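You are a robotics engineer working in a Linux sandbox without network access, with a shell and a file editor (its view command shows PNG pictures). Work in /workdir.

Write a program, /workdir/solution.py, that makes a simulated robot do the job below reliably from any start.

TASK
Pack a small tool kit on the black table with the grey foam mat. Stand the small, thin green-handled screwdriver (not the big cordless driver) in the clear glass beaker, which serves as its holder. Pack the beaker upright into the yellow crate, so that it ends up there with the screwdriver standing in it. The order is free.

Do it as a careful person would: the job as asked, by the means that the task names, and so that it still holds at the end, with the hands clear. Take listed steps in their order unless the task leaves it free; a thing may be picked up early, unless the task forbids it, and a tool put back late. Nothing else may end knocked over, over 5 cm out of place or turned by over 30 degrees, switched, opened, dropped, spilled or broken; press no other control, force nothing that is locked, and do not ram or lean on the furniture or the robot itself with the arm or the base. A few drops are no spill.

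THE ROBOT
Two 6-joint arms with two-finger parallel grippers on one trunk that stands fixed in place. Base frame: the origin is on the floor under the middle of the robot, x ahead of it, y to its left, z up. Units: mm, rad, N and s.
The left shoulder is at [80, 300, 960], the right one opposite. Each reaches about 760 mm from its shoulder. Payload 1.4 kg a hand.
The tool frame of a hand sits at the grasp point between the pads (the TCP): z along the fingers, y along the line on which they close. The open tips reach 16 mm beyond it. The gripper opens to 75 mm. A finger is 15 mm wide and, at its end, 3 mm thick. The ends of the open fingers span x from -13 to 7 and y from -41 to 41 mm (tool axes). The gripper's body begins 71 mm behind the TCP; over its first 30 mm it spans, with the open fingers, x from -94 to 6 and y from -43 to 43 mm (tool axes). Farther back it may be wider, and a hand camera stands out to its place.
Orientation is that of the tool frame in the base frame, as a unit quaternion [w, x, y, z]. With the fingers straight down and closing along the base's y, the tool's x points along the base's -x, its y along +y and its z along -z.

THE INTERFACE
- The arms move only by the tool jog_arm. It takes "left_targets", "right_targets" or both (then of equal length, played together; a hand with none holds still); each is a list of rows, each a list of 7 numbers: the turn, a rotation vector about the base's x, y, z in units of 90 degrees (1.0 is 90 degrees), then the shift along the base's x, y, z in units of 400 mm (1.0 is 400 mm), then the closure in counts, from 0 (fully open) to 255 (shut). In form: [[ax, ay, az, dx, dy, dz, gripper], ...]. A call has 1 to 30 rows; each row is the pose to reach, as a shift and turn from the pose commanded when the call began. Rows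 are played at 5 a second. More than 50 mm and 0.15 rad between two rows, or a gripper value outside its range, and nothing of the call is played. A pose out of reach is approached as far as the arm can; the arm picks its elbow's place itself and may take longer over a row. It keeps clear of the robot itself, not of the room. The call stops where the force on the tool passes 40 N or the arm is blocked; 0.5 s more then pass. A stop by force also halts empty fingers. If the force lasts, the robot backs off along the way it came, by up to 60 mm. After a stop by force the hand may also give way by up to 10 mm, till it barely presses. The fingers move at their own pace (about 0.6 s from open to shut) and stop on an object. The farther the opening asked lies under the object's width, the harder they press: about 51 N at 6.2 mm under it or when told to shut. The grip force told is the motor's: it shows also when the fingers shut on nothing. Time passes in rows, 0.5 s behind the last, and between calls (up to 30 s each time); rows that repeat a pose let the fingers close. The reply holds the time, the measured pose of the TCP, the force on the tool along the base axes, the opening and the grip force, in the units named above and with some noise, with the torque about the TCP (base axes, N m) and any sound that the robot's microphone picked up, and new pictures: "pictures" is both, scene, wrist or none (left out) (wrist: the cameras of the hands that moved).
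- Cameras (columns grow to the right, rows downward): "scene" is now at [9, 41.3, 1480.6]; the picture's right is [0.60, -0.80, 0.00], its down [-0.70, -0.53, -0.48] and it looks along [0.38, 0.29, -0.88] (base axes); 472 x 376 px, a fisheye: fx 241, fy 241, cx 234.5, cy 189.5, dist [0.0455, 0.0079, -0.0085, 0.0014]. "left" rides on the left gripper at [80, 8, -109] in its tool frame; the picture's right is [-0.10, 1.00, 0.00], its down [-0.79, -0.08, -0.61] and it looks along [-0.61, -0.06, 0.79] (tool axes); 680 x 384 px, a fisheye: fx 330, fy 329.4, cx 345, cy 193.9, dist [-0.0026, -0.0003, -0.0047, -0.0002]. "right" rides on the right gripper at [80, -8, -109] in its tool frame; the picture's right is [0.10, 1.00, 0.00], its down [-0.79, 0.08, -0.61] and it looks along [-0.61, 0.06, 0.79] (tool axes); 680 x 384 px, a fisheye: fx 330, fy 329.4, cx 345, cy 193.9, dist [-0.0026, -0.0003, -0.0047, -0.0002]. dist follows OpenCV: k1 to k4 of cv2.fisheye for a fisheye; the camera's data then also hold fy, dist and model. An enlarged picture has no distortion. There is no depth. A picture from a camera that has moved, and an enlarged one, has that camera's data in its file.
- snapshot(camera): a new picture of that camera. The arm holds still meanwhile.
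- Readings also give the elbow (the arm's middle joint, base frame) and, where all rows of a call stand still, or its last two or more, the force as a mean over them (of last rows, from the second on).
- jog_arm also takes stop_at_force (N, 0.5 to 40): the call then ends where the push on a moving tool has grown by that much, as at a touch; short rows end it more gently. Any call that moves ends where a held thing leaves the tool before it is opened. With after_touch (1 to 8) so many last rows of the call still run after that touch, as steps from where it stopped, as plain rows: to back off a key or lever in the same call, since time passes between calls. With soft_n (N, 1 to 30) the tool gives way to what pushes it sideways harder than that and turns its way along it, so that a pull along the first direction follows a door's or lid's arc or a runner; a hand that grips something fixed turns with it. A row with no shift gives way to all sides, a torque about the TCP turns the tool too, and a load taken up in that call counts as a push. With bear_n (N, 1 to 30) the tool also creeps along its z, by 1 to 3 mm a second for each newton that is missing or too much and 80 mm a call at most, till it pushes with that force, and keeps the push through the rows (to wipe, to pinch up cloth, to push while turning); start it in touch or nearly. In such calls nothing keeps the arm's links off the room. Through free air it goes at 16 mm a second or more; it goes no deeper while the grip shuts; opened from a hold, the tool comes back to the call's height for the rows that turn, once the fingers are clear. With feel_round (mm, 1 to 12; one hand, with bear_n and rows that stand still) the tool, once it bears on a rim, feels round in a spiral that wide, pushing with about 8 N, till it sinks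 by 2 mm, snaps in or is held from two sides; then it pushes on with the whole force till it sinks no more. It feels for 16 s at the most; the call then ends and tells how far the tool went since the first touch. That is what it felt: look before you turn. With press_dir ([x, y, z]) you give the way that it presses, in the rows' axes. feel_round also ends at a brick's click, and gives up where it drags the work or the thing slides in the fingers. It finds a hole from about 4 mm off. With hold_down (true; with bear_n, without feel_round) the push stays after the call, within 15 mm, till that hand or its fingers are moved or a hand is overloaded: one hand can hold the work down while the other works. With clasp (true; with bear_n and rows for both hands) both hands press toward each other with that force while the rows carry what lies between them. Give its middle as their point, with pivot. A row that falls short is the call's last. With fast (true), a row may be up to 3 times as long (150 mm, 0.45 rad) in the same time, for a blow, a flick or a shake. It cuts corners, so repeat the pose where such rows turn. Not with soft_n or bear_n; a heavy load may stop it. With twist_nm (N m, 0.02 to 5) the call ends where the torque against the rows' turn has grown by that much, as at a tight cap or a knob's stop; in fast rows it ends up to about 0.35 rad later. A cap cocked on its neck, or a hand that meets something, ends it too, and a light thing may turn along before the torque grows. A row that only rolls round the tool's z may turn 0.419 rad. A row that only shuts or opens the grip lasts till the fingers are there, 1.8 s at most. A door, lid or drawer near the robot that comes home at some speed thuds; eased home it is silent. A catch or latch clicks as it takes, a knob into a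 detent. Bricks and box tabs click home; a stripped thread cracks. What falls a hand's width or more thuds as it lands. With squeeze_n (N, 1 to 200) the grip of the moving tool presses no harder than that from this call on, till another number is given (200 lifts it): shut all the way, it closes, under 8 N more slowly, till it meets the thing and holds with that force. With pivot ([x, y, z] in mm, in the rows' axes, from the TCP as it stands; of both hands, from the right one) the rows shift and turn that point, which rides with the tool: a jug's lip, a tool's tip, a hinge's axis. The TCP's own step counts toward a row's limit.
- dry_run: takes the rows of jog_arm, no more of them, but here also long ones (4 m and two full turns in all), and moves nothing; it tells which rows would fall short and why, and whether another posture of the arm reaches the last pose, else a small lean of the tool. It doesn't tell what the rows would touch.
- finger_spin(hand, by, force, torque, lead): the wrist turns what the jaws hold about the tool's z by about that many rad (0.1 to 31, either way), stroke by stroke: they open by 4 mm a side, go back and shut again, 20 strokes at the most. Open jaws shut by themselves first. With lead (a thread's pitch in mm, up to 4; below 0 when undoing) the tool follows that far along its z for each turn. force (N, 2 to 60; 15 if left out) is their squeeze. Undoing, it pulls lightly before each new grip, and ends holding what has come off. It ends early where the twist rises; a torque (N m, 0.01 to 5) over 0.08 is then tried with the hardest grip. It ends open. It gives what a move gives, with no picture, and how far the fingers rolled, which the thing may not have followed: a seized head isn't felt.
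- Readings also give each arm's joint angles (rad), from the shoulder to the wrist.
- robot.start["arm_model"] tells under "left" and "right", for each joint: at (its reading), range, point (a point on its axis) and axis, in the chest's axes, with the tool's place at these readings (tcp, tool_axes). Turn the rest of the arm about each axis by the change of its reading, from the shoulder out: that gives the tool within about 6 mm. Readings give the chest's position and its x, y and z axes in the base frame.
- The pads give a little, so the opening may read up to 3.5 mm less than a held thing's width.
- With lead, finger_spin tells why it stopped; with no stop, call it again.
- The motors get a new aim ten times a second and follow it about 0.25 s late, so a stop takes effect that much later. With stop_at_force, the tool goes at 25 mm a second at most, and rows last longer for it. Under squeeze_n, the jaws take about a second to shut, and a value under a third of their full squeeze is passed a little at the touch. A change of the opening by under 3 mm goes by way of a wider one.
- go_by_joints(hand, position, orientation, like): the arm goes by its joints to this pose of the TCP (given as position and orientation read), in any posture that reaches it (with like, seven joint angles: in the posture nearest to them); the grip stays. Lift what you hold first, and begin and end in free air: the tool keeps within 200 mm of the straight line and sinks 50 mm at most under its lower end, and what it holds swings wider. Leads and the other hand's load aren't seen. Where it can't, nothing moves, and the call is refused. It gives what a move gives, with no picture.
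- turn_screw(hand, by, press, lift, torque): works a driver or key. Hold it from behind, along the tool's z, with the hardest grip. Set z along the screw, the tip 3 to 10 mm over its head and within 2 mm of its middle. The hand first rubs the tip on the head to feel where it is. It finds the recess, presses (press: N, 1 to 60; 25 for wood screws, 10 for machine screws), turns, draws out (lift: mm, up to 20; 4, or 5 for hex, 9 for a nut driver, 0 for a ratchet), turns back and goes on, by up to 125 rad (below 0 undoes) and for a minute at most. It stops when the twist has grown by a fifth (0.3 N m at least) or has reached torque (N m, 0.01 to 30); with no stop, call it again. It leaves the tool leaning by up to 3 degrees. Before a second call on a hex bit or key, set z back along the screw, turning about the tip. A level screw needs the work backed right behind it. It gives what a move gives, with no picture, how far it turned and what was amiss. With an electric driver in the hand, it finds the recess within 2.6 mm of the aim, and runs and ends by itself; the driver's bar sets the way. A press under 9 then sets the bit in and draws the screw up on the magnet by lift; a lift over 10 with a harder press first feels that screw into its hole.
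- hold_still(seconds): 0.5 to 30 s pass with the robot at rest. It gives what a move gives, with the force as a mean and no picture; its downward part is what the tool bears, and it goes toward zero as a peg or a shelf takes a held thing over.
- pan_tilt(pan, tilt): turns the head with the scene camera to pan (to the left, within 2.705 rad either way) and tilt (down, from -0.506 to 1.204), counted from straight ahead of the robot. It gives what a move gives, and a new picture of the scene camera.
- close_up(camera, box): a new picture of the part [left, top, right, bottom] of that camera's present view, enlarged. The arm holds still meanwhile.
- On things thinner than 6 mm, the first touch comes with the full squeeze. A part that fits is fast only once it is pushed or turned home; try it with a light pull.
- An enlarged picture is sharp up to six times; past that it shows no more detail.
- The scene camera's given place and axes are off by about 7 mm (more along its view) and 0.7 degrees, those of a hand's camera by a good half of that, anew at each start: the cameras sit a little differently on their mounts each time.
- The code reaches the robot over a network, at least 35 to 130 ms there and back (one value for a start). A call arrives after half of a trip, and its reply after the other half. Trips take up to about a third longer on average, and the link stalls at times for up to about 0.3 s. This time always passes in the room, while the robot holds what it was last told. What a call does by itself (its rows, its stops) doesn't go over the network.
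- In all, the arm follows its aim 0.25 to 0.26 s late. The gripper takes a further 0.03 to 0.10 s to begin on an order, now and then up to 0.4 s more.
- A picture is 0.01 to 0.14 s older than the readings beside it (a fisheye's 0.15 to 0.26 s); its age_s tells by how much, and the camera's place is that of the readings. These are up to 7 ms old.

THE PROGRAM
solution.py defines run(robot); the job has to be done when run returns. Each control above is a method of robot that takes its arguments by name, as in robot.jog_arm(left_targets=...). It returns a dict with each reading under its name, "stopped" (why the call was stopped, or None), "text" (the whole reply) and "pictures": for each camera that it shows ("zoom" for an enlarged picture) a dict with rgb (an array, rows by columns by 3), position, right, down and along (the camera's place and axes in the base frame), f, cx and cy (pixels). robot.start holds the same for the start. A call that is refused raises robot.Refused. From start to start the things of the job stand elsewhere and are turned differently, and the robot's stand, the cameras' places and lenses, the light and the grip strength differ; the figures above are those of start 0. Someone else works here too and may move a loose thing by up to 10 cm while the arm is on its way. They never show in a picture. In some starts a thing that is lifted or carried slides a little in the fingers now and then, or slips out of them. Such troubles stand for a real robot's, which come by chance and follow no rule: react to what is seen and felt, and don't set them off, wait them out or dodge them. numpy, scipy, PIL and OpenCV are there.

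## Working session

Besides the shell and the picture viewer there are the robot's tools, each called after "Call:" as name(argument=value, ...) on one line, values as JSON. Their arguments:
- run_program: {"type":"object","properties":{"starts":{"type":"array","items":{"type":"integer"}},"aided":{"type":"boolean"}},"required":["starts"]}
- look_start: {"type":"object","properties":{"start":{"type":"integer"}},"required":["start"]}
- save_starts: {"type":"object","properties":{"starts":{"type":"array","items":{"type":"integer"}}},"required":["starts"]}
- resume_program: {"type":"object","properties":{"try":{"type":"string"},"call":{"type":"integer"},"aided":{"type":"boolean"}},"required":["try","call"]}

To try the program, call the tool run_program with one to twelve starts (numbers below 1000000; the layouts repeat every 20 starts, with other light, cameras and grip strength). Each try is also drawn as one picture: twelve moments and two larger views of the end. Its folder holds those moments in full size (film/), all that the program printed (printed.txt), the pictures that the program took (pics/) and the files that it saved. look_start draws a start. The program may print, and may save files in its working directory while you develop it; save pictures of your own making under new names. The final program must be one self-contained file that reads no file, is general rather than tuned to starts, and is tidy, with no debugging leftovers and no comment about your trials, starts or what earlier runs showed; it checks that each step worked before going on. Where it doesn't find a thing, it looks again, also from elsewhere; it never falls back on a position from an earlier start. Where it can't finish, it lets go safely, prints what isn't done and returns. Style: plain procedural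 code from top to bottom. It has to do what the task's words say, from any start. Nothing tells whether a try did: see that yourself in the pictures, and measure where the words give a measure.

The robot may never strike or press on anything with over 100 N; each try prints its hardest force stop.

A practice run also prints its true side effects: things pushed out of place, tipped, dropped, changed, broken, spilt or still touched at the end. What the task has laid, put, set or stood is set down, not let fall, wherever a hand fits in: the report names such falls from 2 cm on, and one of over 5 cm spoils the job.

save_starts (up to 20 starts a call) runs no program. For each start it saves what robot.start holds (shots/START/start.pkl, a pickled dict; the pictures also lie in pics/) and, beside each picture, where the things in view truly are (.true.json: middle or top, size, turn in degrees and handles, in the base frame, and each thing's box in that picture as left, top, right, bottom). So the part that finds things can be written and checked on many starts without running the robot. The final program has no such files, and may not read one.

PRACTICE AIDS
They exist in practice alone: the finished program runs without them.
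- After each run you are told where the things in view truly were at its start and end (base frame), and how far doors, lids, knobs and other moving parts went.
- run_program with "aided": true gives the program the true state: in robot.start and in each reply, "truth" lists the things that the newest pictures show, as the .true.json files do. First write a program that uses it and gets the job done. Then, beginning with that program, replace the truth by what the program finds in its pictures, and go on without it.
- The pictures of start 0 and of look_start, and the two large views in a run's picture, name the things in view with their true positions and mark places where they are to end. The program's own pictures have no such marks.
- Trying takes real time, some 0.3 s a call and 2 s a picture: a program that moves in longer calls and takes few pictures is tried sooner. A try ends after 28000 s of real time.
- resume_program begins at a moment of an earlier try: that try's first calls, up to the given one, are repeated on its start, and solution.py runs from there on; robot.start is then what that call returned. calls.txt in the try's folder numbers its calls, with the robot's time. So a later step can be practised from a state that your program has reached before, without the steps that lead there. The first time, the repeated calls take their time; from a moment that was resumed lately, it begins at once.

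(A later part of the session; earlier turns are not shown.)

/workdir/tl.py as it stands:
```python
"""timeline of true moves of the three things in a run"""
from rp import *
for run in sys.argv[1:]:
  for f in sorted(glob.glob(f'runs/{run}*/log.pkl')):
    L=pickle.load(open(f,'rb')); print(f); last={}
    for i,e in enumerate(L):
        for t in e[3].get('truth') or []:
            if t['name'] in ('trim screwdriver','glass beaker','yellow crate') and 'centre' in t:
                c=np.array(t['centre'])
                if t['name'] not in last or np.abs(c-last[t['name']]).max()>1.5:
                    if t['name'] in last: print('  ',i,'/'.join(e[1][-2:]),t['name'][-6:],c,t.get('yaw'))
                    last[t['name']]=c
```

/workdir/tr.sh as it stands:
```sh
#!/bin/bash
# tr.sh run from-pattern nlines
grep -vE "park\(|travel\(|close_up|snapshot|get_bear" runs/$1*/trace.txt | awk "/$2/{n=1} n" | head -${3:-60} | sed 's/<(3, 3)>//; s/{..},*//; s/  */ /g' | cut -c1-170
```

Call:
run_program(starts=[0,3,8,10,11,12,14,15], aided=true)

```text
start 0: the program ran to its end; ended at 158 s after 95 calls; force stops 0; side effects: none; picture: runs/011_start0/film.png
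truly, at the start (base frame, mm): trim screwdriver middle [661.0, 275.0, 894.0], turned 164.0 degrees; glass beaker middle [610.0, 10.0, 925.0], turned -113.0 degrees; yellow crate top [610.0, 160.0, 892.0], turned 180.0 degrees; square sensor board middle [570.0, 340.0, 890.0], turned 180.0 degrees; red tag middle [504.0, -120.0, 881.0], its own corners [[546.0, -95.0, 880.0], [461.0, -95.0, 880.0], [461.0, -145.0, 880.0], [546.0, -145.0, 880.0]], 100% lying open; video transmitter board middle [622.0, 331.0, 890.0], turned -100.0 degrees; yellow crate middle [610.0, 160.0, 923.0], turned 180.0 degrees; cordless driver middle [589.0, -118.0, 908.0], turned 4.0 degrees; medium heat sink middle [706.0, 325.0, 892.0], turned 165.0 degrees; driver chuck middle [650.0, -61.0, 908.0], turned to 0.0 degrees (shut 0.0, open 360.0); foam insert middle [634.0, 577.0, 910.0], turned -168.0 degrees; long camera bracket middle [738.0, 183.0, 901.0], turned -130.0 degrees; large motor middle [739.0, -158.0, 919.0], turned -150.0 degrees; long heat sink middle [696.0, 80.0, 892.0], turned -120.0 degrees; hardware bag middle [772.0, 278.0, 897.0], turned -177.0 degrees; open foam box middle [206.0, 628.0, 926.0], turned -179.0 degrees
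truly, at the end (base frame, mm): trim screwdriver middle [623.0, 152.0, 943.0], turned 164.0 degrees; glass beaker middle [612.0, 156.0, 930.0], turned -89.0 degrees; open foam box middle [206.0, 628.0, 926.0], turned -179.0 degrees; open sleeve box middle [85.0, 607.0, 924.0], turned -148.0 degrees; red tag middle [504.0, -120.0, 881.0], its own corners [[546.0, -95.0, 880.0], [461.0, -95.0, 880.0], [461.0, -145.0, 880.0], [546.0, -145.0, 880.0]], 100% lying open; square sensor board middle [570.0, 340.0, 890.0], turned 180.0 degrees; video transmitter board middle [622.0, 331.0, 890.0], turned -100.0 degrees; cordless driver middle [589.0, -118.0, 908.0], turned 4.0 degrees; yellow crate middle [610.0, 160.0, 923.0], turned 180.0 degrees
truly, parts that move: driver chuck turns from 0 (shut) to 360 (open) degrees: 0 at the start, 0 to 0 on the way, 0 at the end; driver trigger slides from 0 (shut) to 6 (open) mm: -0 at the start, -0 to -0 on the way, -0 at the end
Done: the beaker is upright in the crate, and the screwdriver stands in it.

start 3: the program ran to its end; ended at 168 s after 104 calls; force stops 0; side effects: none; picture: runs/011_start3/film.png
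truly, at the start (base frame, mm): trim screwdriver middle [661.0, 225.0, 894.0], turned 164.0 degrees; glass beaker middle [582.0, -22.0, 925.0], turned 130.0 degrees; yellow crate top [610.0, 110.0, 892.0], turned 180.0 degrees; red tag middle [504.0, -170.0, 881.0], its own corners [[546.0, -145.0, 880.0], [461.0, -145.0, 880.0], [461.0, -195.0, 880.0], [546.0, -195.0, 880.0]], 100% lying open; square sensor board middle [570.0, 290.0, 890.0], turned 180.0 degrees; video transmitter board middle [622.0, 281.0, 890.0], turned -100.0 degrees; cordless driver middle [589.0, -168.0, 908.0], turned 4.0 degrees; yellow crate middle [610.0, 110.0, 923.0], turned 180.0 degrees; medium heat sink middle [706.0, 275.0, 892.0], turned 165.0 degrees; driver chuck middle [650.0, -111.0, 908.0], turned to 0.0 degrees (shut 0.0, open 360.0); foam insert middle [634.0, 527.0, 910.0], turned -168.0 degrees; open foam box middle [206.0, 578.0, 926.0], turned -179.0 degrees; large motor middle [739.0, -208.0, 919.0], turned -150.0 degrees; tied wire coil middle [775.0, 323.0, 894.0], turned -100.0 degrees; hardware bag middle [772.0, 228.0, 897.0], turned -177.0 degrees; long camera bracket middle [738.0, 133.0, 901.0], turned -130.0 degrees
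truly, at the end (base frame, mm): trim screwdriver middle [607.0, 103.0, 939.0], turned 157.0 degrees; glass beaker middle [607.0, 104.0, 930.0], turned -174.0 degrees; open foam box middle [206.0, 578.0, 926.0], turned -179.0 degrees; open sleeve box middle [85.0, 557.0, 924.0], turned -148.0 degrees; red tag middle [504.0, -170.0, 881.0], its own corners [[546.0, -145.0, 880.0], [461.0, -145.0, 880.0], [461.0, -195.0, 880.0], [546.0, -195.0, 880.0]], 100% lying open; square sensor board middle [570.0, 290.0, 890.0], turned -180.0 degrees; cordless driver middle [589.0, -168.0, 908.0], turned 4.0 degrees; video transmitter board middle [622.0, 281.0, 890.0], turned -100.0 degrees
truly, parts that move: driver chuck turns from 0 (shut) to 360 (open) degrees: 0 at the start, 0 to 0 on the way, -0 at the end; driver trigger slides from 0 (shut) to 6 (open) mm: -0 at the start, -0 to -0 on the way, -0 at the end
Done: the beaker is upright in the crate, and the screwdriver stands in it.

start 8: the program ran to its end; ended at 158 s after 102 calls; force stops 0; side effects: none; picture: runs/011_start8/film.png
truly, at the start (base frame, mm): trim screwdriver middle [661.0, 225.0, 894.0], turned 164.0 degrees; glass beaker middle [605.0, -20.0, 925.0], turned -168.0 degrees; yellow crate top [610.0, 110.0, 892.0], turned 180.0 degrees; red tag middle [504.0, -170.0, 881.0], its own corners [[546.0, -145.0, 880.0], [461.0, -145.0, 880.0], [461.0, -195.0, 880.0], [546.0, -195.0, 880.0]], 100% lying open; square sensor board middle [570.0, 290.0, 890.0], turned 180.0 degrees; video transmitter board middle [622.0, 281.0, 890.0], turned -100.0 degrees; cordless driver middle [589.0, -168.0, 908.0], turned 4.0 degrees; yellow crate middle [610.0, 110.0, 923.0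], turned 180.0 degrees; medium heat sink middle [706.0, 275.0, 892.0], turned 165.0 degrees; driver chuck middle [650.0, -111.0, 908.0], turned to 0.0 degrees (shut 0.0, open 360.0); foam insert middle [634.0, 527.0, 910.0], turned -168.0 degrees; open foam box middle [206.0, 578.0, 926.0], turned -179.0 degrees; large motor middle [739.0, -208.0, 919.0], turned -150.0 degrees; tied wire coil middle [775.0, 323.0, 894.0], turned -100.0 degrees; hardware bag middle [772.0, 228.0, 897.0], turned -177.0 degrees; long camera bracket middle [738.0, 133.0, 901.0], turned -130.0 degrees
truly, at the end (base frame, mm): trim screwdriver middle [610.0, 103.0, 938.0], turned 153.0 degrees; glass beaker middle [610.0, 104.0, 930.0], turned -126.0 degrees; open foam box middle [206.0, 578.0, 926.0], turned -179.0 degrees; open sleeve box middle [85.0, 557.0, 924.0], turned -148.0 degrees; red tag middle [504.0, -170.0, 881.0], its own corners [[546.0, -145.0, 880.0], [461.0, -145.0, 880.0], [461.0, -195.0, 880.0], [546.0, -195.0, 880.0]], 100% lying open; square sensor board middle [570.0, 290.0, 890.0], turned -180.0 degrees; cordless driver middle [589.0, -168.0, 908.0], turned 4.0 degrees; video transmitter board middle [622.0, 281.0, 890.0], turned -100.0 degrees
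truly, parts that move: driver chuck turns from 0 (shut) to 360 (open) degrees: 0 at the start, 0 to 0 on the way, 0 at the end; driver trigger slides from 0 (shut) to 6 (open) mm: -0 at the start, -0 to -0 on the way, -0 at the end
Done: the beaker is upright in the crate, and the screwdriver stands in it.

start 10: the program ran to its end; ended at 176 s after 113 calls; force stops 0; side effects: none; picture: runs/011_start10/film.png
truly, at the start (base frame, mm): trim screwdriver middle [661.0, 225.0, 894.0], turned 164.0 degrees; glass beaker middle [597.0, -30.0, 925.0], turned 147.0 degrees; yellow crate top [612.0, 95.0, 892.0], turned 180.0 degrees; red tag middle [504.0, -170.0, 881.0], its own corners [[546.0, -145.0, 880.0], [461.0, -145.0, 880.0], [461.0, -195.0, 880.0], [546.0, -195.0, 880.0]], 100% lying open; square sensor board middle [570.0, 290.0, 890.0], turned 180.0 degrees; video transmitter board middle [622.0, 281.0, 890.0], turned -100.0 degrees; cordless driver middle [589.0, -168.0, 908.0], turned 4.0 degrees; yellow crate middle [612.0, 95.0, 923.0], turned 180.0 degrees; medium heat sink middle [706.0, 275.0, 892.0], turned 165.0 degrees; driver chuck middle [650.0, -111.0, 908.0], turned to 0.0 degrees (shut 0.0, open 360.0); foam insert middle [634.0, 527.0, 910.0], turned -168.0 degrees; open foam box middle [206.0, 578.0, 926.0], turned -179.0 degrees; large motor middle [739.0, -208.0, 919.0], turned -150.0 degrees; tied wire coil middle [775.0, 323.0, 894.0], turned -100.0 degrees; hardware bag middle [772.0, 228.0, 897.0], turned -177.0 degrees; long camera bracket middle [738.0, 133.0, 901.0], turned -130.0 degrees
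truly, at the end (base frame, mm): trim screwdriver middle [624.0, 84.0, 943.0], turned 155.0 degrees; glass beaker middle [615.0, 88.0, 930.0], turned -180.0 degrees; open foam box middle [206.0, 578.0, 926.0], turned -179.0 degrees; open sleeve box middle [85.0, 557.0, 924.0], turned -148.0 degrees; red tag middle [504.0, -170.0, 881.0], its own corners [[546.0, -145.0, 880.0], [461.0, -145.0, 880.0], [461.0, -195.0, 880.0], [546.0, -195.0, 880.0]], 100% lying open; square sensor board middle [570.0, 290.0, 890.0], turned 180.0 degrees; cordless driver middle [589.0, -168.0, 908.0], turned 4.0 degrees; video transmitter board middle [622.0, 281.0, 890.0], turned -100.0 degrees
truly, parts that move: driver chuck turns from 0 (shut) to 360 (open) degrees: 0 at the start, 0 to 0 on the way, 0 at the end; driver trigger slides from 0 (shut) to 6 (open) mm: -0 at the start, -0 to -0 on the way, -0 at the end
Trouble: the beaker was moved.
Done: the beaker is upright in the crate, and the screwdriver stands in it.

start 11: the program ran to its end; ended at 200 s after 135 calls; force stops 0; side effects: none; picture: runs/011_start11/film.png
truly, at the start (base frame, mm): trim screwdriver middle [661.0, 225.0, 894.0], turned 164.0 degrees; glass beaker middle [619.0, -20.0, 925.0], turned -32.0 degrees; yellow crate top [610.0, 110.0, 892.0], turned 180.0 degrees; red tag middle [504.0, -170.0, 881.0], its own corners [[546.0, -145.0, 880.0], [461.0, -145.0, 880.0], [461.0, -195.0, 880.0], [546.0, -195.0, 880.0]], 100% lying open; square sensor board middle [570.0, 290.0, 890.0], turned 180.0 degrees; video transmitter board middle [622.0, 281.0, 890.0], turned -100.0 degrees; cordless driver middle [589.0, -168.0, 908.0], turned 4.0 degrees; yellow crate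 middle [610.0, 110.0, 923.0], turned 180.0 degrees; medium heat sink middle [706.0, 275.0, 892.0], turned 165.0 degrees; driver chuck middle [650.0, -111.0, 908.0], turned to 0.0 degrees (shut 0.0, open 360.0); foam insert middle [634.0, 527.0, 910.0], turned -168.0 degrees; open foam box middle [206.0, 578.0, 926.0], turned -179.0 degrees; large motor middle [739.0, -208.0, 919.0], turned -150.0 degrees; tied wire coil middle [775.0, 323.0, 894.0], turned -100.0 degrees; hardware bag middle [772.0, 228.0, 897.0], turned -177.0 degrees; long camera bracket middle [738.0, 133.0, 901.0], turned -130.0 degrees
truly, at the end (base frame, mm): trim screwdriver middle [616.0, 105.0, 943.0], turned 156.0 degrees; glass beaker middle [607.0, 109.0, 930.0], turned 5.0 degrees; open foam box middle [206.0, 578.0, 926.0], turned -179.0 degrees; open sleeve box middle [85.0, 557.0, 924.0], turned -148.0 degrees; red tag middle [504.0, -170.0, 881.0], its own corners [[546.0, -145.0, 880.0], [461.0, -145.0, 880.0], [461.0, -195.0, 880.0], [546.0, -195.0, 880.0]], 100% lying open; square sensor board middle [570.0, 290.0, 890.0], turned 180.0 degrees; cordless driver middle [589.0, -168.0, 908.0], turned 4.0 degrees; video transmitter board middle [622.0, 281.0, 890.0], turned -100.0 degrees
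truly, parts that move: driver chuck turns from 0 (shut) to 360 (open) degrees: 0 at the start, 0 to 0 on the way, -0 at the end; driver trigger slides from 0 (shut) to 6 (open) mm: -0 at the start, -0 to -0 on the way, -0 at the end
Trouble: a finger met the beaker's rim.
Done: the beaker is upright in the crate, and the screwdriver stands in it.

start 12: the program ran to its end; ended at 167 s after 103 calls; force stops 0; side effects: none; picture: runs/011_start12/film.png
truly, at the start (base frame, mm): trim screwdriver middle [661.0, 225.0, 894.0], turned 164.0 degrees; glass beaker middle [602.0, -39.0, 925.0], turned 178.0 degrees; yellow crate top [610.0, 110.0, 892.0], turned 180.0 degrees; red tag middle [504.0, -170.0, 881.0], its own corners [[546.0, -145.0, 880.0], [461.0, -145.0, 880.0], [461.0, -195.0, 880.0], [546.0, -195.0, 880.0]], 100% lying open; square sensor board middle [570.0, 290.0, 890.0], turned 180.0 degrees; video transmitter board middle [622.0, 281.0, 890.0], turned -100.0 degrees; cordless driver middle [589.0, -168.0, 908.0], turned 4.0 degrees; yellow crate middle [610.0, 110.0, 923.0], turned 180.0 degrees; medium heat sink middle [706.0, 275.0, 892.0], turned 165.0 degrees; driver chuck middle [650.0, -111.0, 908.0], turned to 0.0 degrees (shut 0.0, open 360.0); foam insert middle [634.0, 527.0, 910.0], turned -168.0 degrees; open foam box middle [206.0, 578.0, 926.0], turned -179.0 degrees; large motor middle [739.0, -208.0, 919.0], turned -150.0 degrees; tied wire coil middle [775.0, 323.0, 894.0], turned -100.0 degrees; hardware bag middle [772.0, 228.0, 897.0], turned -177.0 degrees; long camera bracket middle [738.0, 133.0, 901.0], turned -130.0 degrees
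truly, at the end (base frame, mm): trim screwdriver middle [632.0, 104.0, 939.0], turned 152.0 degrees; glass beaker middle [631.0, 103.0, 930.0], turned -148.0 degrees; yellow crate top [610.0, 110.0, 892.0], turned -180.0 degrees; open foam box middle [206.0, 578.0, 926.0], turned -179.0 degrees; open sleeve box middle [85.0, 557.0, 924.0], turned -148.0 degrees; red tag middle [504.0, -170.0, 881.0], its own corners [[546.0, -145.0, 880.0], [461.0, -145.0, 880.0], [461.0, -195.0, 880.0], [546.0, -195.0, 880.0]], 100% lying open; square sensor board middle [570.0, 290.0, 890.0], turned -180.0 degrees; cordless driver middle [589.0, -168.0, 908.0], turned 4.0 degrees; video transmitter board middle [622.0, 281.0, 890.0], turned -100.0 degrees
truly, parts that move: driver chuck turns from 0 (shut) to 360 (open) degrees: 0 at the start, 0 to 0 on the way, 0 at the end; driver trigger slides from 0 (shut) to 6 (open) mm: -0 at the start, -0 to -0 on the way, -0 at the end
Done: the beaker is upright in the crate, and the screwdriver stands in it.

start 14: the program ran to its end; ended at 197 s after 129 calls; force stops 0; side effects: none; picture: runs/011_start14/film.png
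truly, at the start (base frame, mm): trim screwdriver middle [661.0, 225.0, 894.0], turned 164.0 degrees; glass beaker middle [590.0, -34.0, 925.0], turned 23.0 degrees; yellow crate top [610.0, 110.0, 892.0], turned 180.0 degrees; red tag middle [504.0, -170.0, 881.0], its own corners [[546.0, -145.0, 880.0], [461.0, -145.0, 880.0], [461.0, -195.0, 880.0], [546.0, -195.0, 880.0]], 100% lying open; square sensor board middle [570.0, 290.0, 890.0], turned 180.0 degrees; video transmitter board middle [622.0, 281.0, 890.0], turned -100.0 degrees; cordless driver middle [589.0, -168.0, 908.0], turned 4.0 degrees; yellow crate middle [610.0, 110.0, 923.0], turned 180.0 degrees; medium heat sink middle [706.0, 275.0, 892.0], turned 165.0 degrees; driver chuck middle [650.0, -111.0, 908.0], turned to 0.0 degrees (shut 0.0, open 360.0); foam insert middle [634.0, 527.0, 910.0], turned -168.0 degrees; open foam box middle [206.0, 578.0, 926.0], turned -179.0 degrees; large motor middle [739.0, -208.0, 919.0], turned -150.0 degrees; tied wire coil middle [775.0, 323.0, 894.0], turned -100.0 degrees; hardware bag middle [772.0, 228.0, 897.0], turned -177.0 degrees; long camera bracket middle [738.0, 133.0, 901.0], turned -130.0 degrees
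truly, at the end (base frame, mm): trim screwdriver middle [621.0, 106.0, 943.0], turned 150.0 degrees; glass beaker middle [612.0, 111.0, 930.0], turned 26.0 degrees; open foam box middle [206.0, 578.0, 926.0], turned -179.0 degrees; open sleeve box middle [85.0, 557.0, 924.0], turned -148.0 degrees; red tag middle [504.0, -170.0, 881.0], its own corners [[546.0, -145.0, 880.0], [461.0, -145.0, 880.0], [461.0, -195.0, 880.0], [546.0, -195.0, 880.0]], 100% lying open; square sensor board middle [571.0, 290.0, 890.0], turned -180.0 degrees; cordless driver middle [589.0, -168.0, 908.0], turned 4.0 degrees; video transmitter board middle [623.0, 281.0, 890.0], turned -100.0 degrees
truly, parts that move: driver chuck turns from 0 (shut) to 360 (open) degrees: 0 at the start, 0 to 0 on the way, -0 at the end; driver trigger slides from 0 (shut) to 6 (open) mm: -0 at the start, -0 to -0 on the way, -0 at the end
Trouble: the beaker was moved.
Done: the beaker is upright in the crate, and the screwdriver stands in it.

start 15: the program ran to its end; ended at 177 s after 111 calls; force stops 0; side effects: none; picture: runs/011_start15/film.png
truly, at the start (base frame, mm): trim screwdriver middle [661.0, 275.0, 894.0], turned 164.0 degrees; glass beaker middle [583.0, 37.0, 925.0], turned -65.0 degrees; yellow crate top [610.0, 160.0, 892.0], turned 180.0 degrees; square sensor board middle [570.0, 340.0, 890.0], turned 180.0 degrees; red tag middle [504.0, -120.0, 881.0], its own corners [[546.0, -95.0, 880.0], [461.0, -95.0, 880.0], [461.0, -145.0, 880.0], [546.0, -145.0, 880.0]], 100% lying open; video transmitter board middle [622.0, 331.0, 890.0], turned -100.0 degrees; yellow crate middle [610.0, 160.0, 923.0], turned 180.0 degrees; cordless driver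 middle [589.0, -118.0, 908.0], turned 4.0 degrees; medium heat sink middle [706.0, 325.0, 892.0], turned 165.0 degrees; driver chuck middle [650.0, -61.0, 908.0], turned to 0.0 degrees (shut 0.0, open 360.0); long camera bracket middle [738.0, 183.0, 901.0], turned -130.0 degrees; foam insert middle [634.0, 577.0, 910.0], turned -168.0 degrees; long heat sink middle [696.0, 80.0, 892.0], turned -120.0 degrees; large motor middle [739.0, -158.0, 919.0], turned -150.0 degrees; hardware bag middle [772.0, 278.0, 897.0], turned -177.0 degrees; short heat sink middle [736.0, 139.0, 892.0], turned -170.0 degrees
truly, at the end (base frame, mm): trim screwdriver middle [610.0, 154.0, 938.0], turned 167.0 degrees; glass beaker middle [610.0, 155.0, 930.0], turned -35.0 degrees; open foam box middle [206.0, 628.0, 926.0], turned -179.0 degrees; open sleeve box middle [85.0, 607.0, 924.0], turned -148.0 degrees; red tag middle [504.0, -120.0, 881.0], its own corners [[546.0, -95.0, 880.0], [461.0, -95.0, 880.0], [461.0, -145.0, 880.0], [546.0, -145.0, 880.0]], 100% lying open; square sensor board middle [570.0, 340.0, 890.0], turned 180.0 degrees; cordless driver middle [589.0, -118.0, 908.0], turned 4.0 degrees; video transmitter board middle [622.0, 331.0, 890.0], turned -100.0 degrees; yellow crate middle [610.0, 160.0, 923.0], turned 180.0 degrees
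truly, parts that move: driver chuck turns from 0 (shut) to 360 (open) degrees: 0 at the start, 0 to 0 on the way, -0 at the end; driver trigger slides from 0 (shut) to 6 (open) mm: -0 at the start, -0 to -0 on the way, -0 at the end
Trouble: the beaker was moved.
Done: the beaker is upright in the crate, and the screwdriver stands in it.
```

```bash
cd /workdir && python3 tl.py 011 | cut -c1-110
```

```text
runs/011_start0/log.pkl
   28 work/take_beaker beaker [607.  11. 933.] -113.0
   29 hover/travel beaker [ 605.   11. 1051.] -113.0
   30 hover/travel beaker [ 604.  156. 1036.] -91.0
   32 work/set_beaker beaker [609. 156. 975.] -89.0
   33 set_beaker/touch_down beaker [610. 156. 932.] -89.0
   35 set_beaker/let_go beaker [612. 156. 930.] -89.0
   52 work/take_driver driver [661. 276. 901.] 163.0
   53 hover/travel driver [ 663.  277. 1008.] 163.0
   54 hover/travel driver [ 517.  248. 1021.] 79.0
   55 hover/settle driver [ 511.  243. 1017.] 78.0
   56 work/lay_driver driver [515. 244. 923.] 78.0
   57 lay_driver/touch_down driver [512. 244. 887.] 78.0
   59 lay_driver/let_go driver [515. 243. 886.] 78.0
   78 work/take_driver driver [520. 243. 886.] 80.0
   79 work/take_driver driver [520. 243. 896.] 80.0
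   80 hover/travel driver [ 521.  242. 1016.] 79.0
   81 hover/travel driver [ 604.  154. 1048.] -23.0
   82 hover/settle driver [ 609.  153. 1043.] -47.0
   86 work/insert_driver driver [616. 153. 965.] 165.0
   88 work/insert_driver driver [615. 154. 945.] 165.0
   89 insert_driver/let_go driver [623. 152. 943.] 164.0
runs/011_start10/log.pkl
   21 hover/travel beaker [620. -50. 926.] 146.0
   42 work/take_beaker beaker [617. -49. 928.] 146.0
   43 hover/travel beaker [ 616.  -49. 1041.] 146.0
   44 hover/travel beaker [ 602.   89. 1050.] -178.0
   45 hover/settle beaker [ 603.   93. 1048.] -177.0
   47 work/set_beaker beaker [605.  91. 976.] -177.0
   48 set_beaker/touch_down beaker [608.  90. 934.] -178.0
   50 set_beaker/let_go beaker [614.  88. 930.] -180.0
   69 work/take_driver driver [660. 222. 895.] 162.0
   70 work/take_driver driver [659. 222. 900.] 163.0
   71 hover/travel driver [ 662.  222. 1007.] 162.0
   72 hover/travel driver [ 513.  195. 1026.] 73.0
   73 hover/settle driver [ 508.  196. 1019.] 72.0
   74 work/lay_driver driver [513. 196. 924.] 72.0
   75 lay_driver/touch_down driver [510. 197. 889.] 72.0
   77 lay_driver/let_go driver [507. 198. 886.] 72.0
   96 work/take_driver driver [510. 198. 886.] 71.0
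   97 work/take_driver driver [512. 195. 902.] 71.0
   98 hover/travel driver [ 512.  195. 1010.] 70.0
   99 hover/travel driver [ 607.   88. 1050.] 64.0
   100 hover/settle driver [ 608.   88. 1033.] 94.0
   104 work/insert_driver driver [616.  87. 981.] 145.0
   106 work/insert_driver driver [616.  87. 945.] 152.0
   107 insert_driver/let_go driver [624.  84. 943.] 155.0
runs/011_start11/log.pkl
   66 work/take_beaker beaker [616. -17. 926.] -33.0
   67 hover/travel beaker [ 596.   -9. 1008.] -32.0
   68 hover/travel beaker [ 600.  105. 1038.] 8.0
   69 hover/settle beaker [ 601.  109. 1038.] 9.0
   71 work/set_beaker beaker [605. 108. 975.] 9.0
   72 set_beaker/touch_down beaker [605. 109. 930.] 5.0
   91 work/take_driver driver [660. 223. 894.] 163.0
   92 work/take_driver driver [659. 223. 900.] 163.0
   93 hover/travel driver [ 662.  223. 1011.] 163.0
   94 hover/travel driver [ 508.  194. 1022.] 73.0
   95 work/lay_driver driver [507. 191. 923.] 73.0
   96 lay_driver/touch_down driver [507. 191. 887.] 73.0
   98 lay_driver/let_go driver [510. 190. 886.] 73.0
   118 work/take_driver driver [513. 190. 886.] 74.0
   119 work/take_driver driver [515. 188. 899.] 74.0
   120 hover/travel driver [ 515.  188. 1012.] 73.0
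   121 hover/travel driver [ 597.  110. 1049.] 16.0
   122 hover/settle driver [ 601.  107. 1037.] -3.0
   126 work/insert_driver driver [609. 108. 974.] 153.0
   128 work/insert_driver driver [608. 109. 945.] 156.0
   128 work/insert_driver beaker [607. 109. 930.] 5.0
   129 insert_driver/let_go driver [616. 105. 943.] 156.0
runs/011_start12/log.pkl
   30 work/take_beaker beaker [599. -37. 931.] 178.0
   31 hover/travel beaker [ 599.  -36. 1028.] 178.0
   32 hover/travel beaker [ 605.  104. 1028.] -149.0
   35 work/set_beaker beaker [607. 107. 960.] -149.0
   36 set_beaker/touch_down beaker [613. 105. 934.] -150.0
   38 set_beaker/touch_down beaker [619. 103. 935.] -150.0
   39 set_beaker/let_go beaker [631. 103. 930.] -148.0
   58 work/take_driver driver [658. 223. 897.] 164.0
   59 hover/travel driver [ 664.  223. 1006.] 164.0
   60 hover/travel driver [ 514.  202. 1019.] 73.0
   61 hover/settle driver [ 510.  194. 1012.] 73.0
   62 work/lay_driver driver [512. 195. 918.] 73.0
   63 lay_driver/touch_down driver [510. 196. 887.] 73.0
   66 lay_driver/let_go driver [508. 196. 886.] 73.0
   87 work/take_driver driver [509. 193. 898.] 74.0
   88 hover/travel driver [ 510.  192. 1011.] 73.0
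   89 hover/travel driver [ 622.  101. 1052.] 73.0
   90 hover/settle driver [ 628.  101. 1038.] 101.0
   94 work/insert_driver driver [637.  99. 975.] 148.0
   96 work/insert_driver driver [635. 101. 945.] 152.0
   97 insert_driver/let_go driver [632. 104. 939.] 152.0
runs/011_start14/log.pkl
   21 hover/travel beaker [656. -32. 926.] 24.0
   56 work/take_beaker beaker [657. -34. 925.] 23.0
   57 work/take_beaker beaker [656. -34. 929.] 23.0
   58 hover/travel beaker [639. -39. 982.] 23.0
   59 hover/travel beaker [ 603.  105. 1045.] 26.0
   60 hover/settle beaker [ 605.  107. 1033.] 26.0
   62 work/set_beaker beaker [609. 109. 957.] 25.0
   63 set_beaker/touch_down beaker [609. 110. 930.] 26.0
   65 set_beaker/let_go beaker [611. 111. 930.] 26.0
   85 work/take_driver driver [658. 224. 897.] 164.0
   86 hover/travel driver [ 663.  224. 1011.] 163.0
   87 hover/travel driver [ 513.  189. 1030.] 73.0
   88 hover/settle driver [ 511.  189. 1022.] 73.0
   89 work/lay_driver driver [514. 188. 924.] 73.0
   90 lay_driver/touch_down driver [511. 188. 887.] 73.0
   92 lay_driver/let_go driver [513. 187. 886.] 73.0
   111 work/take_driver driver [516. 188. 886.] 74.0
   112 work/take_driver driver [518. 187. 901.] 74.0
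   113 hover/travel driver [ 519.  186. 1018.] 73.0
   114 hover/travel driver [ 604.  112. 1048.] 80.0
   115 hover/settle driver [ 608.  110. 1045.] 36.0
   119 insert_driver/settle driver [ 608.  111. 1034.] 79.0
   120 work/insert_driver driver [615. 109. 965.] 150.0
   122 work/insert_driver driver [613. 110. 945.] 151.0
   123 insert_driver/let_go driver [621. 106. 943.] 150.0
runs/011_start15/log.pkl
   21 hover/travel beaker [624.   1. 926.] -64.0
   41 work/take_beaker beaker [623.  -1. 926.] -64.0
   42 work/take_beaker beaker [619.   1. 928.] -64.0
   43 hover/travel beaker [ 617.    2. 1041.] -64.0
   44 hover/travel beaker [ 603.  157. 1044.] -36.0
   46 work/set_beaker beaker [608. 157. 972.] -35.0
   47 set_beaker/touch_down beaker [609. 155. 931.] -35.0
   67 work/take_driver beaker [610. 155. 929.] -35.0
   68 work/take_driver driver [659. 275. 902.] 164.0
   69 hover/travel driver [ 662.  275. 1000.] 163.0
   70 hover/travel driver [ 511.  245. 1020.] 78.0
   71 hover/settle driver [ 508.  246. 1013.] 78.0
   72 work/lay_driver driver [510. 244. 922.] 77.0
   73 lay_driver/touch_down driver [510. 244. 887.] 77.0
   94 work/take_driver driver [514. 244. 886.] 81.0
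   95 work/take_driver driver [516. 242. 900.] 81.0
   96 hover/travel driver [ 515.  241. 1015.] 79.0
   97 hover/travel driver [ 600.  154. 1045.] -140.0
   98 hover/settle driver [ 604.  153. 1042.] -107.0
   102 work/insert_driver driver [613. 152. 964.] 175.0
   104 work/insert_driver driver [613. 153. 945.] 170.0
   105 insert_driver/let_go driver [610. 154. 938.] 167.0
runs/011_start3/log.pkl
   32 work/take_beaker beaker [578. -21. 931.] 129.0
   33 hover/travel beaker [ 576.  -19. 1039.] 129.0
   34 hover/travel beaker [ 601.  103. 1044.] -174.0
   35 hover/settle beaker [ 603.  107. 1042.] -172.0
   37 work/set_beaker beaker [606. 105. 974.] -173.0
   38 set_beaker/touch_down beaker [607. 105. 931.] -173.0
   57 work/take_driver beaker [607. 104. 929.] -174.0
   58 work/take_driver driver [659. 225. 901.] 163.0
   59 hover/travel driver [ 661.  224. 1005.] 163.0
   60 hover/travel driver [ 508.  213. 1027.] 72.0
   61 hover/settle driver [ 505.  214. 1019.] 73.0
   62 work/lay_driver driver [508. 215. 924.] 72.0
   63 lay_driver/touch_down driver [505. 215. 887.] 72.0
   65 lay_driver/let_go driver [507. 214. 886.] 72.0
   87 work/take_driver driver [510. 214. 886.] 73.0
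   88 work/take_driver driver [511. 213. 894.] 73.0
   89 hover/travel driver [ 513.  212. 1015.] 72.0
   90 hover/travel driver [ 597.  101. 1048.] 49.0
   91 hover/settle driver [ 602.  101. 1039.] 45.0
   95 work/insert_driver driver [610. 100. 969.] 155.0
   97 work/insert_driver driver [610. 101. 945.] 156.0
   98 insert_driver/let_go driver [607. 103. 939.] 157.0
runs/011_start8/log.pkl
   29 work/take_beaker beaker [603. -18. 930.] -168.0
   30 hover/travel beaker [ 600.  -17. 1037.] -171.0
   31 hover/travel beaker [ 599.  104. 1047.] -127.0
   32 hover/settle beaker [ 602.  109. 1043.] -125.0
   34 work/set_beaker beaker [607. 106. 973.] -126.0
   35 set_beaker/touch_down beaker [607. 105. 934.] -126.0
   36 set_beaker/touch_down beaker [607. 105. 931.] -126.0
   38 set_beaker/let_go beaker [609. 104. 930.] -126.0
   58 work/take_driver driver [660. 225. 898.] 163.0
   59 hover/travel driver [ 662.  225. 1011.] 163.0
   60 hover/travel driver [ 511.  191. 1029.] 73.0
   61 hover/settle driver [ 510.  191. 1022.] 73.0
   62 work/lay_driver driver [513. 192. 923.] 73.0
   63 lay_driver/touch_down driver [511. 192. 889.] 73.0
   65 lay_driver/touch_down driver [511. 192. 887.] 73.0
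   66 lay_driver/let_go driver [514. 191. 886.] 73.0
   86 work/take_driver driver [516. 188. 898.] 73.0
   87 hover/travel driver [ 517.  187. 1013.] 72.0
   88 hover/travel driver [ 598.  106. 1048.] 89.0
   89 hover/settle driver [ 604.  105. 1044.] 59.0
   93 work/insert_driver driver [610. 103. 966.] 148.0
   95 work/insert_driver driver [608. 104. 945.] 151.0
   96 insert_driver/let_go driver [610. 103. 938.] 153.0
```

```bash
cd /workdir && ./tr.sh 011_start11 take_beaker 75; ./tr.sh 011_start12 take_beaker 45
```

```text
 13.5 take_beaker() !! a finger met the beaker's rim
 13.5 plan_beaker() => (left,(-1.31,1.12,19.00))
 16.5 #12 jog l n=3 d=[0.,0.,0.] -> [210.9,299.6,1019.2] F=[1.4, 0.9, 1.4] w=75.0 g=0.1 
 20.1 #13 jog l n=15 d=[252.8,-142.8,5.5] -> [456.3,159.6,1022.8] F=[-3.8, 1.5, -1.5] w=75.0 g=0.1 
 21.1 #14 jog l n=2 d=[0.,0.,0.] -> [456.4,159.6,1022.9] F=[-3.2, 1.9, -2.4] w=75.0 g=0.1 
 21.1 fit_mount(left,) => None [ 2.4 -3.2 0.4] 0.79
 21.1 sight_crate(left,) => True err [ 0.1 -0.2 -0.2 -0.5 0.8 -0.2] [-11.9 -2.9 3.1] tcp [-9.3 -2.1 7.1]
 23.0 #16 jog l n=5 d=[54.4,-14.,10.1] -> [504.5,140.9,1043.9] F=[-7.0, 2.3, -3.6] w=75.0 g=0.0 
 24.0 #17 jog l n=2 d=[0.,0.,0.] -> [504.5,140.9,1043.9] F=[-7.1, 1.2, -3.6] w=75.0 g=0.0 
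 24.0 fit_mount(left,) => None [ 2.4 -3.2 0.4] 0.79
 24.0 sight_crate(left,) => True err [ 0.3 -0. -0. -1. 0.9 -0. ] [-13. -3.4 4. ] tcp [-9.2 -4.8 5.6]
 24.0 check_crate() => None
 24.0 plan_beaker() => (right,(0.64,1.05,19.00))
 26.3 #20 jog r n=3 d=[0.,0.,0.] -> [209.3,-300.9,1016.9] F=[1.7, -1.3, 1.1] w=75.0 g=0.0 
 30.8 #21 jog r n=19 d=[243.3,293.9,7.8] -> [443.8,-13.6,1024.6] F=[-4.1, -3.3, -1.9] w=75.0 g=0.0 
 31.7 #22 jog r n=2 d=[0.,0.,0.] -> [443.8,-13.6,1024.6] F=[-3.1, -3.2, -1.3] w=75.0 g=0.1 
 31.7 fit_mount(right,) => None [-4. -0.3 6.6] 0.40
 31.7 sight_crate(right,) => True err [ 0. -0. 0.1 1.5 1. -0.8] [-3.4 -2.1 1.6] tcp [-6.1 -8.4 -2.2]
 33.5 #24 jog r n=4 d=[15.1,15.2,16.3] -> [457.7,-4.8,1043.] F=[-4.4, -3.0, -2.9] w=75.0 g=0.0 
 34.4 #25 jog r n=2 d=[0.,0.,0.] -> [457.7,-4.8,1043.] F=[-3.7, -3.2, -3.0] w=75.0 g=0.1 
 34.4 fit_mount(right,) => None [-4. -0.3 6.6] 0.40
 34.4 sight_crate(right,) => True err [ 0. 0.1 0.2 1.2 1. -0.7] [-4. -1.9 2. ] tcp [-6. -7.6 -1.7]
 34.4 check_crate() => None
 34.4 plan_beaker() => (left,(-0.79,0.94,31.00))
 36.8 #28 jog l n=3 d=[0.,0.,0.] -> [505.,138.3,1043.] F=[-4.8, 0.8, -2.9] w=75.0 g=0.0 
 36.8 hover(,left,[0.45,0.97,0.84,0.43,1.29,-0.2]) => None
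 39.3 #29 jog l n=12 d=[108.3,-159.7,-0.5] -> [605.6,-1.6,1038.4] F=[-1.3, 0.6, 1.1] w=75.0 g=0.1 ['left hand out of reach, approached as far as the arm can: row 10 (row 
 39.3 settle(,left,[0.45,0.8,0.84,0.43,1.29,-0.2],3.00) => None
 40.1 #30 jog l n=4 d=[6.3,-20.7,5.6] -> [605.6,-1.6,1038.3] F=[-2.5, 1.2, 0.3] w=75.0 g=0.0 ['left hand out of reach, approached as far as the arm can: row 1 (row 1: the
 40.9 #31 jog l n=4 d=[6.3,-20.6,5.7] -> [605.6,-1.6,1038.3] F=[-3.0, 2.0, 0.2] w=75.0 g=0.0 ['left hand out of reach, approached as far as the arm can: row 1 (row 1: the
 41.7 #32 jog l n=4 d=[6.3,-20.6,5.7] -> [605.6,-1.7,1038.3] F=[-1.6, 2.1, -0.3] w=75.0 g=0.1 ['left hand out of reach, approached as far as the arm can: row 1 (row 1: th
 42.5 #33 jog l n=4 d=[6.3,-20.5,5.7] -> [605.5,-1.7,1038.2] F=[-2.9, 1.1, 0.2] w=75.0 g=0.0 ['left hand out of reach, approached as far as the arm can: row 1 (row 1: the
 43.2 #34 jog l n=4 d=[6.4,-20.5,5.8] -> [605.5,-1.8,1038.2] F=[-2.4, 0.2, 0.4] w=75.0 g=0.1 ['left hand out of reach, approached as far as the arm can: row 1 (row 1: the
 44.0 #35 jog l n=6 d=[10.,-22.2,-41.4] -> [605.5,-1.8,1038.1] F=[-2.7, 1.6, -0.2] w=75.0 g=0.1 ['left hand out of reach, approached as far as the arm can: row 1 (row 1: 
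 44.0 fit_mount(left,) => None [ 2.5 -3.5 -1. ] 0.87
 44.0 check_crate() => None
 44.0 sight_crate(left,) => False err [ 0.3 -0. -0. -1. 0.9 -0. ] [-13. -3.4 4. ] tcp [-10.6 -5.6 7.1]
 44.0 check_beaker(,left,) => None
 44.0 beaker_near(,[614.1,-22.8,889.7],7) => ([608.1,-27.3,889.7],0.07)
 44.0 beaker_outlined([614.1,-22.8,889.7]) => 0.68
 44.0 settle(,left,[0.45,0.88,0.84,0.43,1.29,-0.2]) => None
 45.2 #39 jog l n=6 d=[10.2,-22.3,-47.2] -> [605.5,-1.9,1038.1] F=[-3.1, 1.5, 0.5] w=75.0 g=0.1 ['left hand out of reach, approached as far as the arm can: row 1 (row 1: 
 46.0 #40 jog l n=6 d=[10.2,-22.2,-47.2] -> [605.5,-1.9,1038.] F=[-2.4, 1.4, 0.4] w=75.0 g=0.1 ['left hand out of reach, approached as far as the arm can: row 1 (row 1: t
 46.8 #41 jog l n=6 d=[10.2,-22.2,-47.1] -> [605.5,-1.9,1038.] F=[-2.5, 1.7, 0.2] w=75.0 g=0.0 ['left hand out of reach, approached as far as the arm can: row 1 (row 1: t
 47.5 #42 jog l n=6 d=[10.2,-22.2,-47.1] -> [605.5,-2.,1038.] F=[-2.3, 2.1, 0.4] w=75.0 g=0.0 ['left hand out of reach, approached as far as the arm can: row 1 (row 1: th
 48.3 #43 jog l n=6 d=[10.2,-22.1,-47.1] -> [605.4,-2.,1037.9] F=[-2.1, 0.7, 0.0] w=75.0 g=0.1 ['left hand out of reach, approached as far as the arm can: row 1 (row 1: t
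 49.1 #44 jog l n=24 d=[10.,-21.9,-103.8] -> [605.4,-2.,1037.9] F=[-2.0, 1.2, 0.4] w=75.0 g=0.1 ['left hand out of reach, approached as far as the arm can: row 1 (row 1: 
 49.1 work() => False [2.1s]
 54.5 #45 jog l n=24 d=[-404.6,297.3,-21.1] -> [208.5,295.7,1010.1] F=[1.6, -1.6, 2.2] w=75.0 g=0.0 
 59.1 #46 jog r n=20 d=[-254.6,-304.4,-29.7] -> [202.,-298.9,1012.3] F=[1.4, 0.7, 1.9] w=75.0 g=0.1 
 59.1 refind_crate() => True [604.5 107. 889.7] 0.3
 59.1 map_table() => None edge [536.5 106.4 889.7] yaw 1 strip 90.0 sides (np.float64(-363.643764299425), np.float64(302.7220327499837))
 59.1 find_beaker() => [614.,-22.5,889.7]
 59.1 beaker_near(,[604.5,107.,893.7],42) => ([629.,83.,893.7],0.03)
 59.1 beaker_near(,[614.5,-23.,889.7],14) => ([614.,-22.5,889.7],0.69)
 59.1 take_beaker() => left
 59.1 plan_beaker() => (left,(-0.79,0.94,31.00))
 61.9 #52 jog l n=3 d=[0.,0.,0.] -> [208.2,295.9,1009.8] F=[2.0, -1.7, 1.8] w=75.0 g=0.1 
 61.9 hover(,left,[0.45,0.97,0.84,0.43,1.29,-0.2]) => None
 67.7 #53 jog l n=26 d=[405.5,-313.8,31.9] -> [603.7,-16.8,1045.9] F=[-6.1, 2.8, -1.2] w=75.0 g=0.0 
 67.7 settle(,left,[0.45,0.8,0.84,0.43,1.29,-0.2],3.00) => None
 68.9 #54 jog l n=3 d=[7.8,-5.1,-1.8] -> [612.,-24.3,1043.9] F=[-6.3, 2.7, -3.4] w=75.0 g=0.1 
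 70.7 #55 jog l n=6 d=[3.1,0.6,-46.9] -> [616.7,-25.6,1003.3] F=[-1.5, 0.2, 0.5] w=75.0 g=0.0 
 70.7 fit_mount(left,) => None [ 2.7 -3.5 -1.4] 0.88
 70.7 check_crate() => None
 70.7 sight_crate(left,) => True err [-0.1 0.3 -0.1 -1. 0.3 -0.5] [-14.7 -3.7 3.3] tcp [-10.4 -3.1 4.1]
 70.7 check_beaker(,left,) => None
 70.7 beaker_near(,[614.,-22.5,889.7],7) => ([614.,-23.,889.7],0.53)
 70.7 settle(,left,[0.46,0.89,0.82,0.44,1.3,-0.19]) => None
 72.4 #59 jog l n=3 d=[-1.5,-1.5,-9.6] -> [616.6,-23.6,988.4] F=[-6.7, 4.0, -1.0] w=75.0 g=0.0 
 75.6 #60 jog l n=13 d=[-1.2,-0.8,-54.4] -> [619.,-26.,943.5] F=[1.9, -2.0, 2.9] w=75.0 g=0.0 
 75.6 settle(,left,[0.46,0.98,0.82,0.44,1.3,-0.19],2.50) => None
 76.8 #61 jog l n=3 d=[-3.6,1.6,-9.7] -> [619.2,-26.6,942.3] F=[-3.3, 1.9, 2.8] w=75.0 g=0.0 
 78.0 #62 jog l n=3 d=[-3.8,2.2,-8.5] -> [619.,-26.5,941.9] F=[1.0, -0.2, 3.9] w=75.0 g=0.0 
 79.1 #63 jog l n=3 d=[-3.6,2.1,-8.1] -> [619.5,-25.7,941.] F=[-4.8, 2.5, 2.8] w=75.0 g=0.0 
 14.3 take_beaker() => left [2.4s]
 14.3 plan_beaker() => (left,(-0.55,0.84,19.00))
 17.6 #12 jog l n=3 d=[0.,0.,0.] -> [211.3,300.2,1018.9] F=[1.0, 1.5, 0.4] w=75.1 g=0.1 
 21.2 #13 jog l n=15 d=[259.6,-136.3,1.8] -> [465.3,166.,1018.5] F=[-3.5, 1.5, -0.7] w=75.1 g=0.1 
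 22.2 #14 jog l n=2 d=[0.,0.,0.] -> [465.4,166.,1018.6] F=[-4.2, 3.2, -1.3] w=75.1 g=0.0 
 22.2 fit_mount(left,) => None [-3.2 -1.7 0.4] 0.71
 22.2 sight_crate(left,) => True err [-0.1 0.1 0.1 0.9 1.2 -2.3] [ 3.2 4.4 -1.5] tcp [ 1.3 10.9 -5.2]
 24.4 #16 jog l n=5 d=[42.2,-25.7,21.7] -> [513.2,152.2,1039.] F=[-5.2, 3.2, -4.3] w=75.1 g=0.1 
 25.4 #17 jog l n=2 d=[0.,0.,0.] -> [513.2,152.1,1039.] F=[-6.3, 3.0, -4.7] w=75.1 g=0.1 
 25.4 fit_mount(left,) => None [-3.2 -1.7 0.4] 0.71
 25.4 sight_crate(left,) => True err [-0. 0.2 0.4 0.6 1.4 -2.2] [3.4 3.5 0.3] tcp [ 2.1 10.2 -4.5]
 25.4 check_crate() => None
 25.4 plan_beaker() => (left,(-0.55,0.84,19.00))
 27.8 #20 jog l n=3 d=[0.,0.,0.] -> [514.1,151.2,1039.3] F=[-5.9, 2.9, -3.9] w=75.1 g=0.0 
 27.8 hover(,left,[0.56,0.98,0.7,0.6,1.55,0.04]) => None
 30.6 #21 jog l n=11 d=[88.3,-183.8,-16.9] -> [604.,-32.,1021.9] F=[-8.2, 5.5, -2.3] w=75.1 g=0.0 
 30.6 settle(,left,[0.56,0.86,0.7,0.6,1.55,0.04],3.00) => None
 32.1 #22 jog l n=4 d=[2.8,-2.2,-29.3] -> [608.1,-35.6,995.3] F=[1.0, 0.0, 1.5] w=75.1 g=0.1 
 32.1 fit_mount(left,) => None [-2.7 -1.7 -0.1] 0.88
 32.1 check_crate() => None
 32.1 sight_crate(left,) => True err [ 0.3 0.6 0.4 0.8 1.6 -1.9] [1.9 5.4 1.9] tcp [ 0.6 9.3 -10.3]
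 32.1 check_beaker(,left,) => None
 32.1 beaker_near(,[605.3,-33.3,885.7],7) => ([604.8,-33.3,885.7],0.65)
 32.1 settle(,left,[0.55,0.92,0.68,0.6,1.55,0.04]) => None
 34.0 #26 jog l n=3 d=[2.04,2.07,-4.94] -> [605.5,-35.8,988.1] F=[-7.5, 3.8, -1.5] w=75.1 g=0.0 
 35.2 #27 jog l n=3 d=[0.94,1.57,-1.45] -> [606.5,-35.1,986.9] F=[-0.4, -0.6, 1.7] w=75.1 g=0.0 
 38.2 #28 jog l n=12 d=[0.7,0.3,-45.5] -> [606.6,-34.3,942.4] F=[-4.2, 2.9, -0.1] w=75.1 g=0.1 
 38.2 settle(,left,[0.55,0.99,0.68,0.6,1.55,0.04],2.50) => None
 40.0 #29 jog l n=3 d=[0.,0.,0.] -> [606.4,-34.4,937.6] F=[0.5, -0.4, 1.2] w=56.4 g=29.3 
 41.7 #30 jog l n=5 d=[-0.1,0.1,30.2] -> [604.1,-32.3,944.2] F=[0.2, -0.5, -2.9] w=56.4 g=29.8 
 41.7 set_beaker(,left) => None
 41.7 hover(,left,[0.39,0.71,1.16,0.45,1.85,0.33]) => None
 44.3 #31 jog l n=10 d=[-7.2,4.5,108.9] -> [600.1,-30.3,1057.6] F=[-1.1, 1.2, -3.4] w=56.4 g=29.4 
 46.8 #32 jog l n=9 d=[10.8,149.1,-5.8] -> [608.7,116.5,1054.3] F=[5.1, -2.5, 1.5] w=56.1 g=32.2 
 46.8 settle(,left,[0.39,0.51,1.16,0.45,1.85,0.33],3.00) => None
 48.0 #33 jog l n=3 d=[0.18,2.98,-1.25] -> [608.8,118.9,1053.5] F=[5.2, -2.9, 2.0] w=56.1 g=32.3 
 48.0 check_crate() => None
 52.6 #35 jog l n=19 d=[8.2,-2.8,-82.5] -> [612.6,119.1,984.9] F=[-5.2, 1.8, -2.0] w=56.1 g=31.6 
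 52.6 touch_down(,left,[615.3,116.8,941.6],) => 16.58
 55.4 #36 jog l n=11 d=[3.4,-2.6,-40.7] -> [620.5,116.1,957.9] F=[-6.7, 1.7, -0.2] w=56.1 g=32.4 
 56.6 #37 jog l n=3 d=[0.,0.,-3.5] -> [620.8,115.7,957.8] F=[-2.2, 0.8, 4.1] w=56.1 g=32.1 
 57.8 #38 jog l n=3 d=[0.,0.,-3.5] -> [625.1,114.2,958.2] F=[2.4, -1.4, 4.1] w=56.1 g=32.7 
 57.8 let_go(,left,75.00) => None
 59.2 #39 jog l n=3 d=[0.,0.,0.] -> [623.8,114.7,953.6] F=[1.0, 0.4, 2.4] w=75.1 g=0.1 
 61.3 #40 jog l n=7 d=[-3.2,1.3,60.5] -> [618.3,117.5,988.4] F=[6.5, -2.1, 0.5] w=75.1 g=0.2 
```

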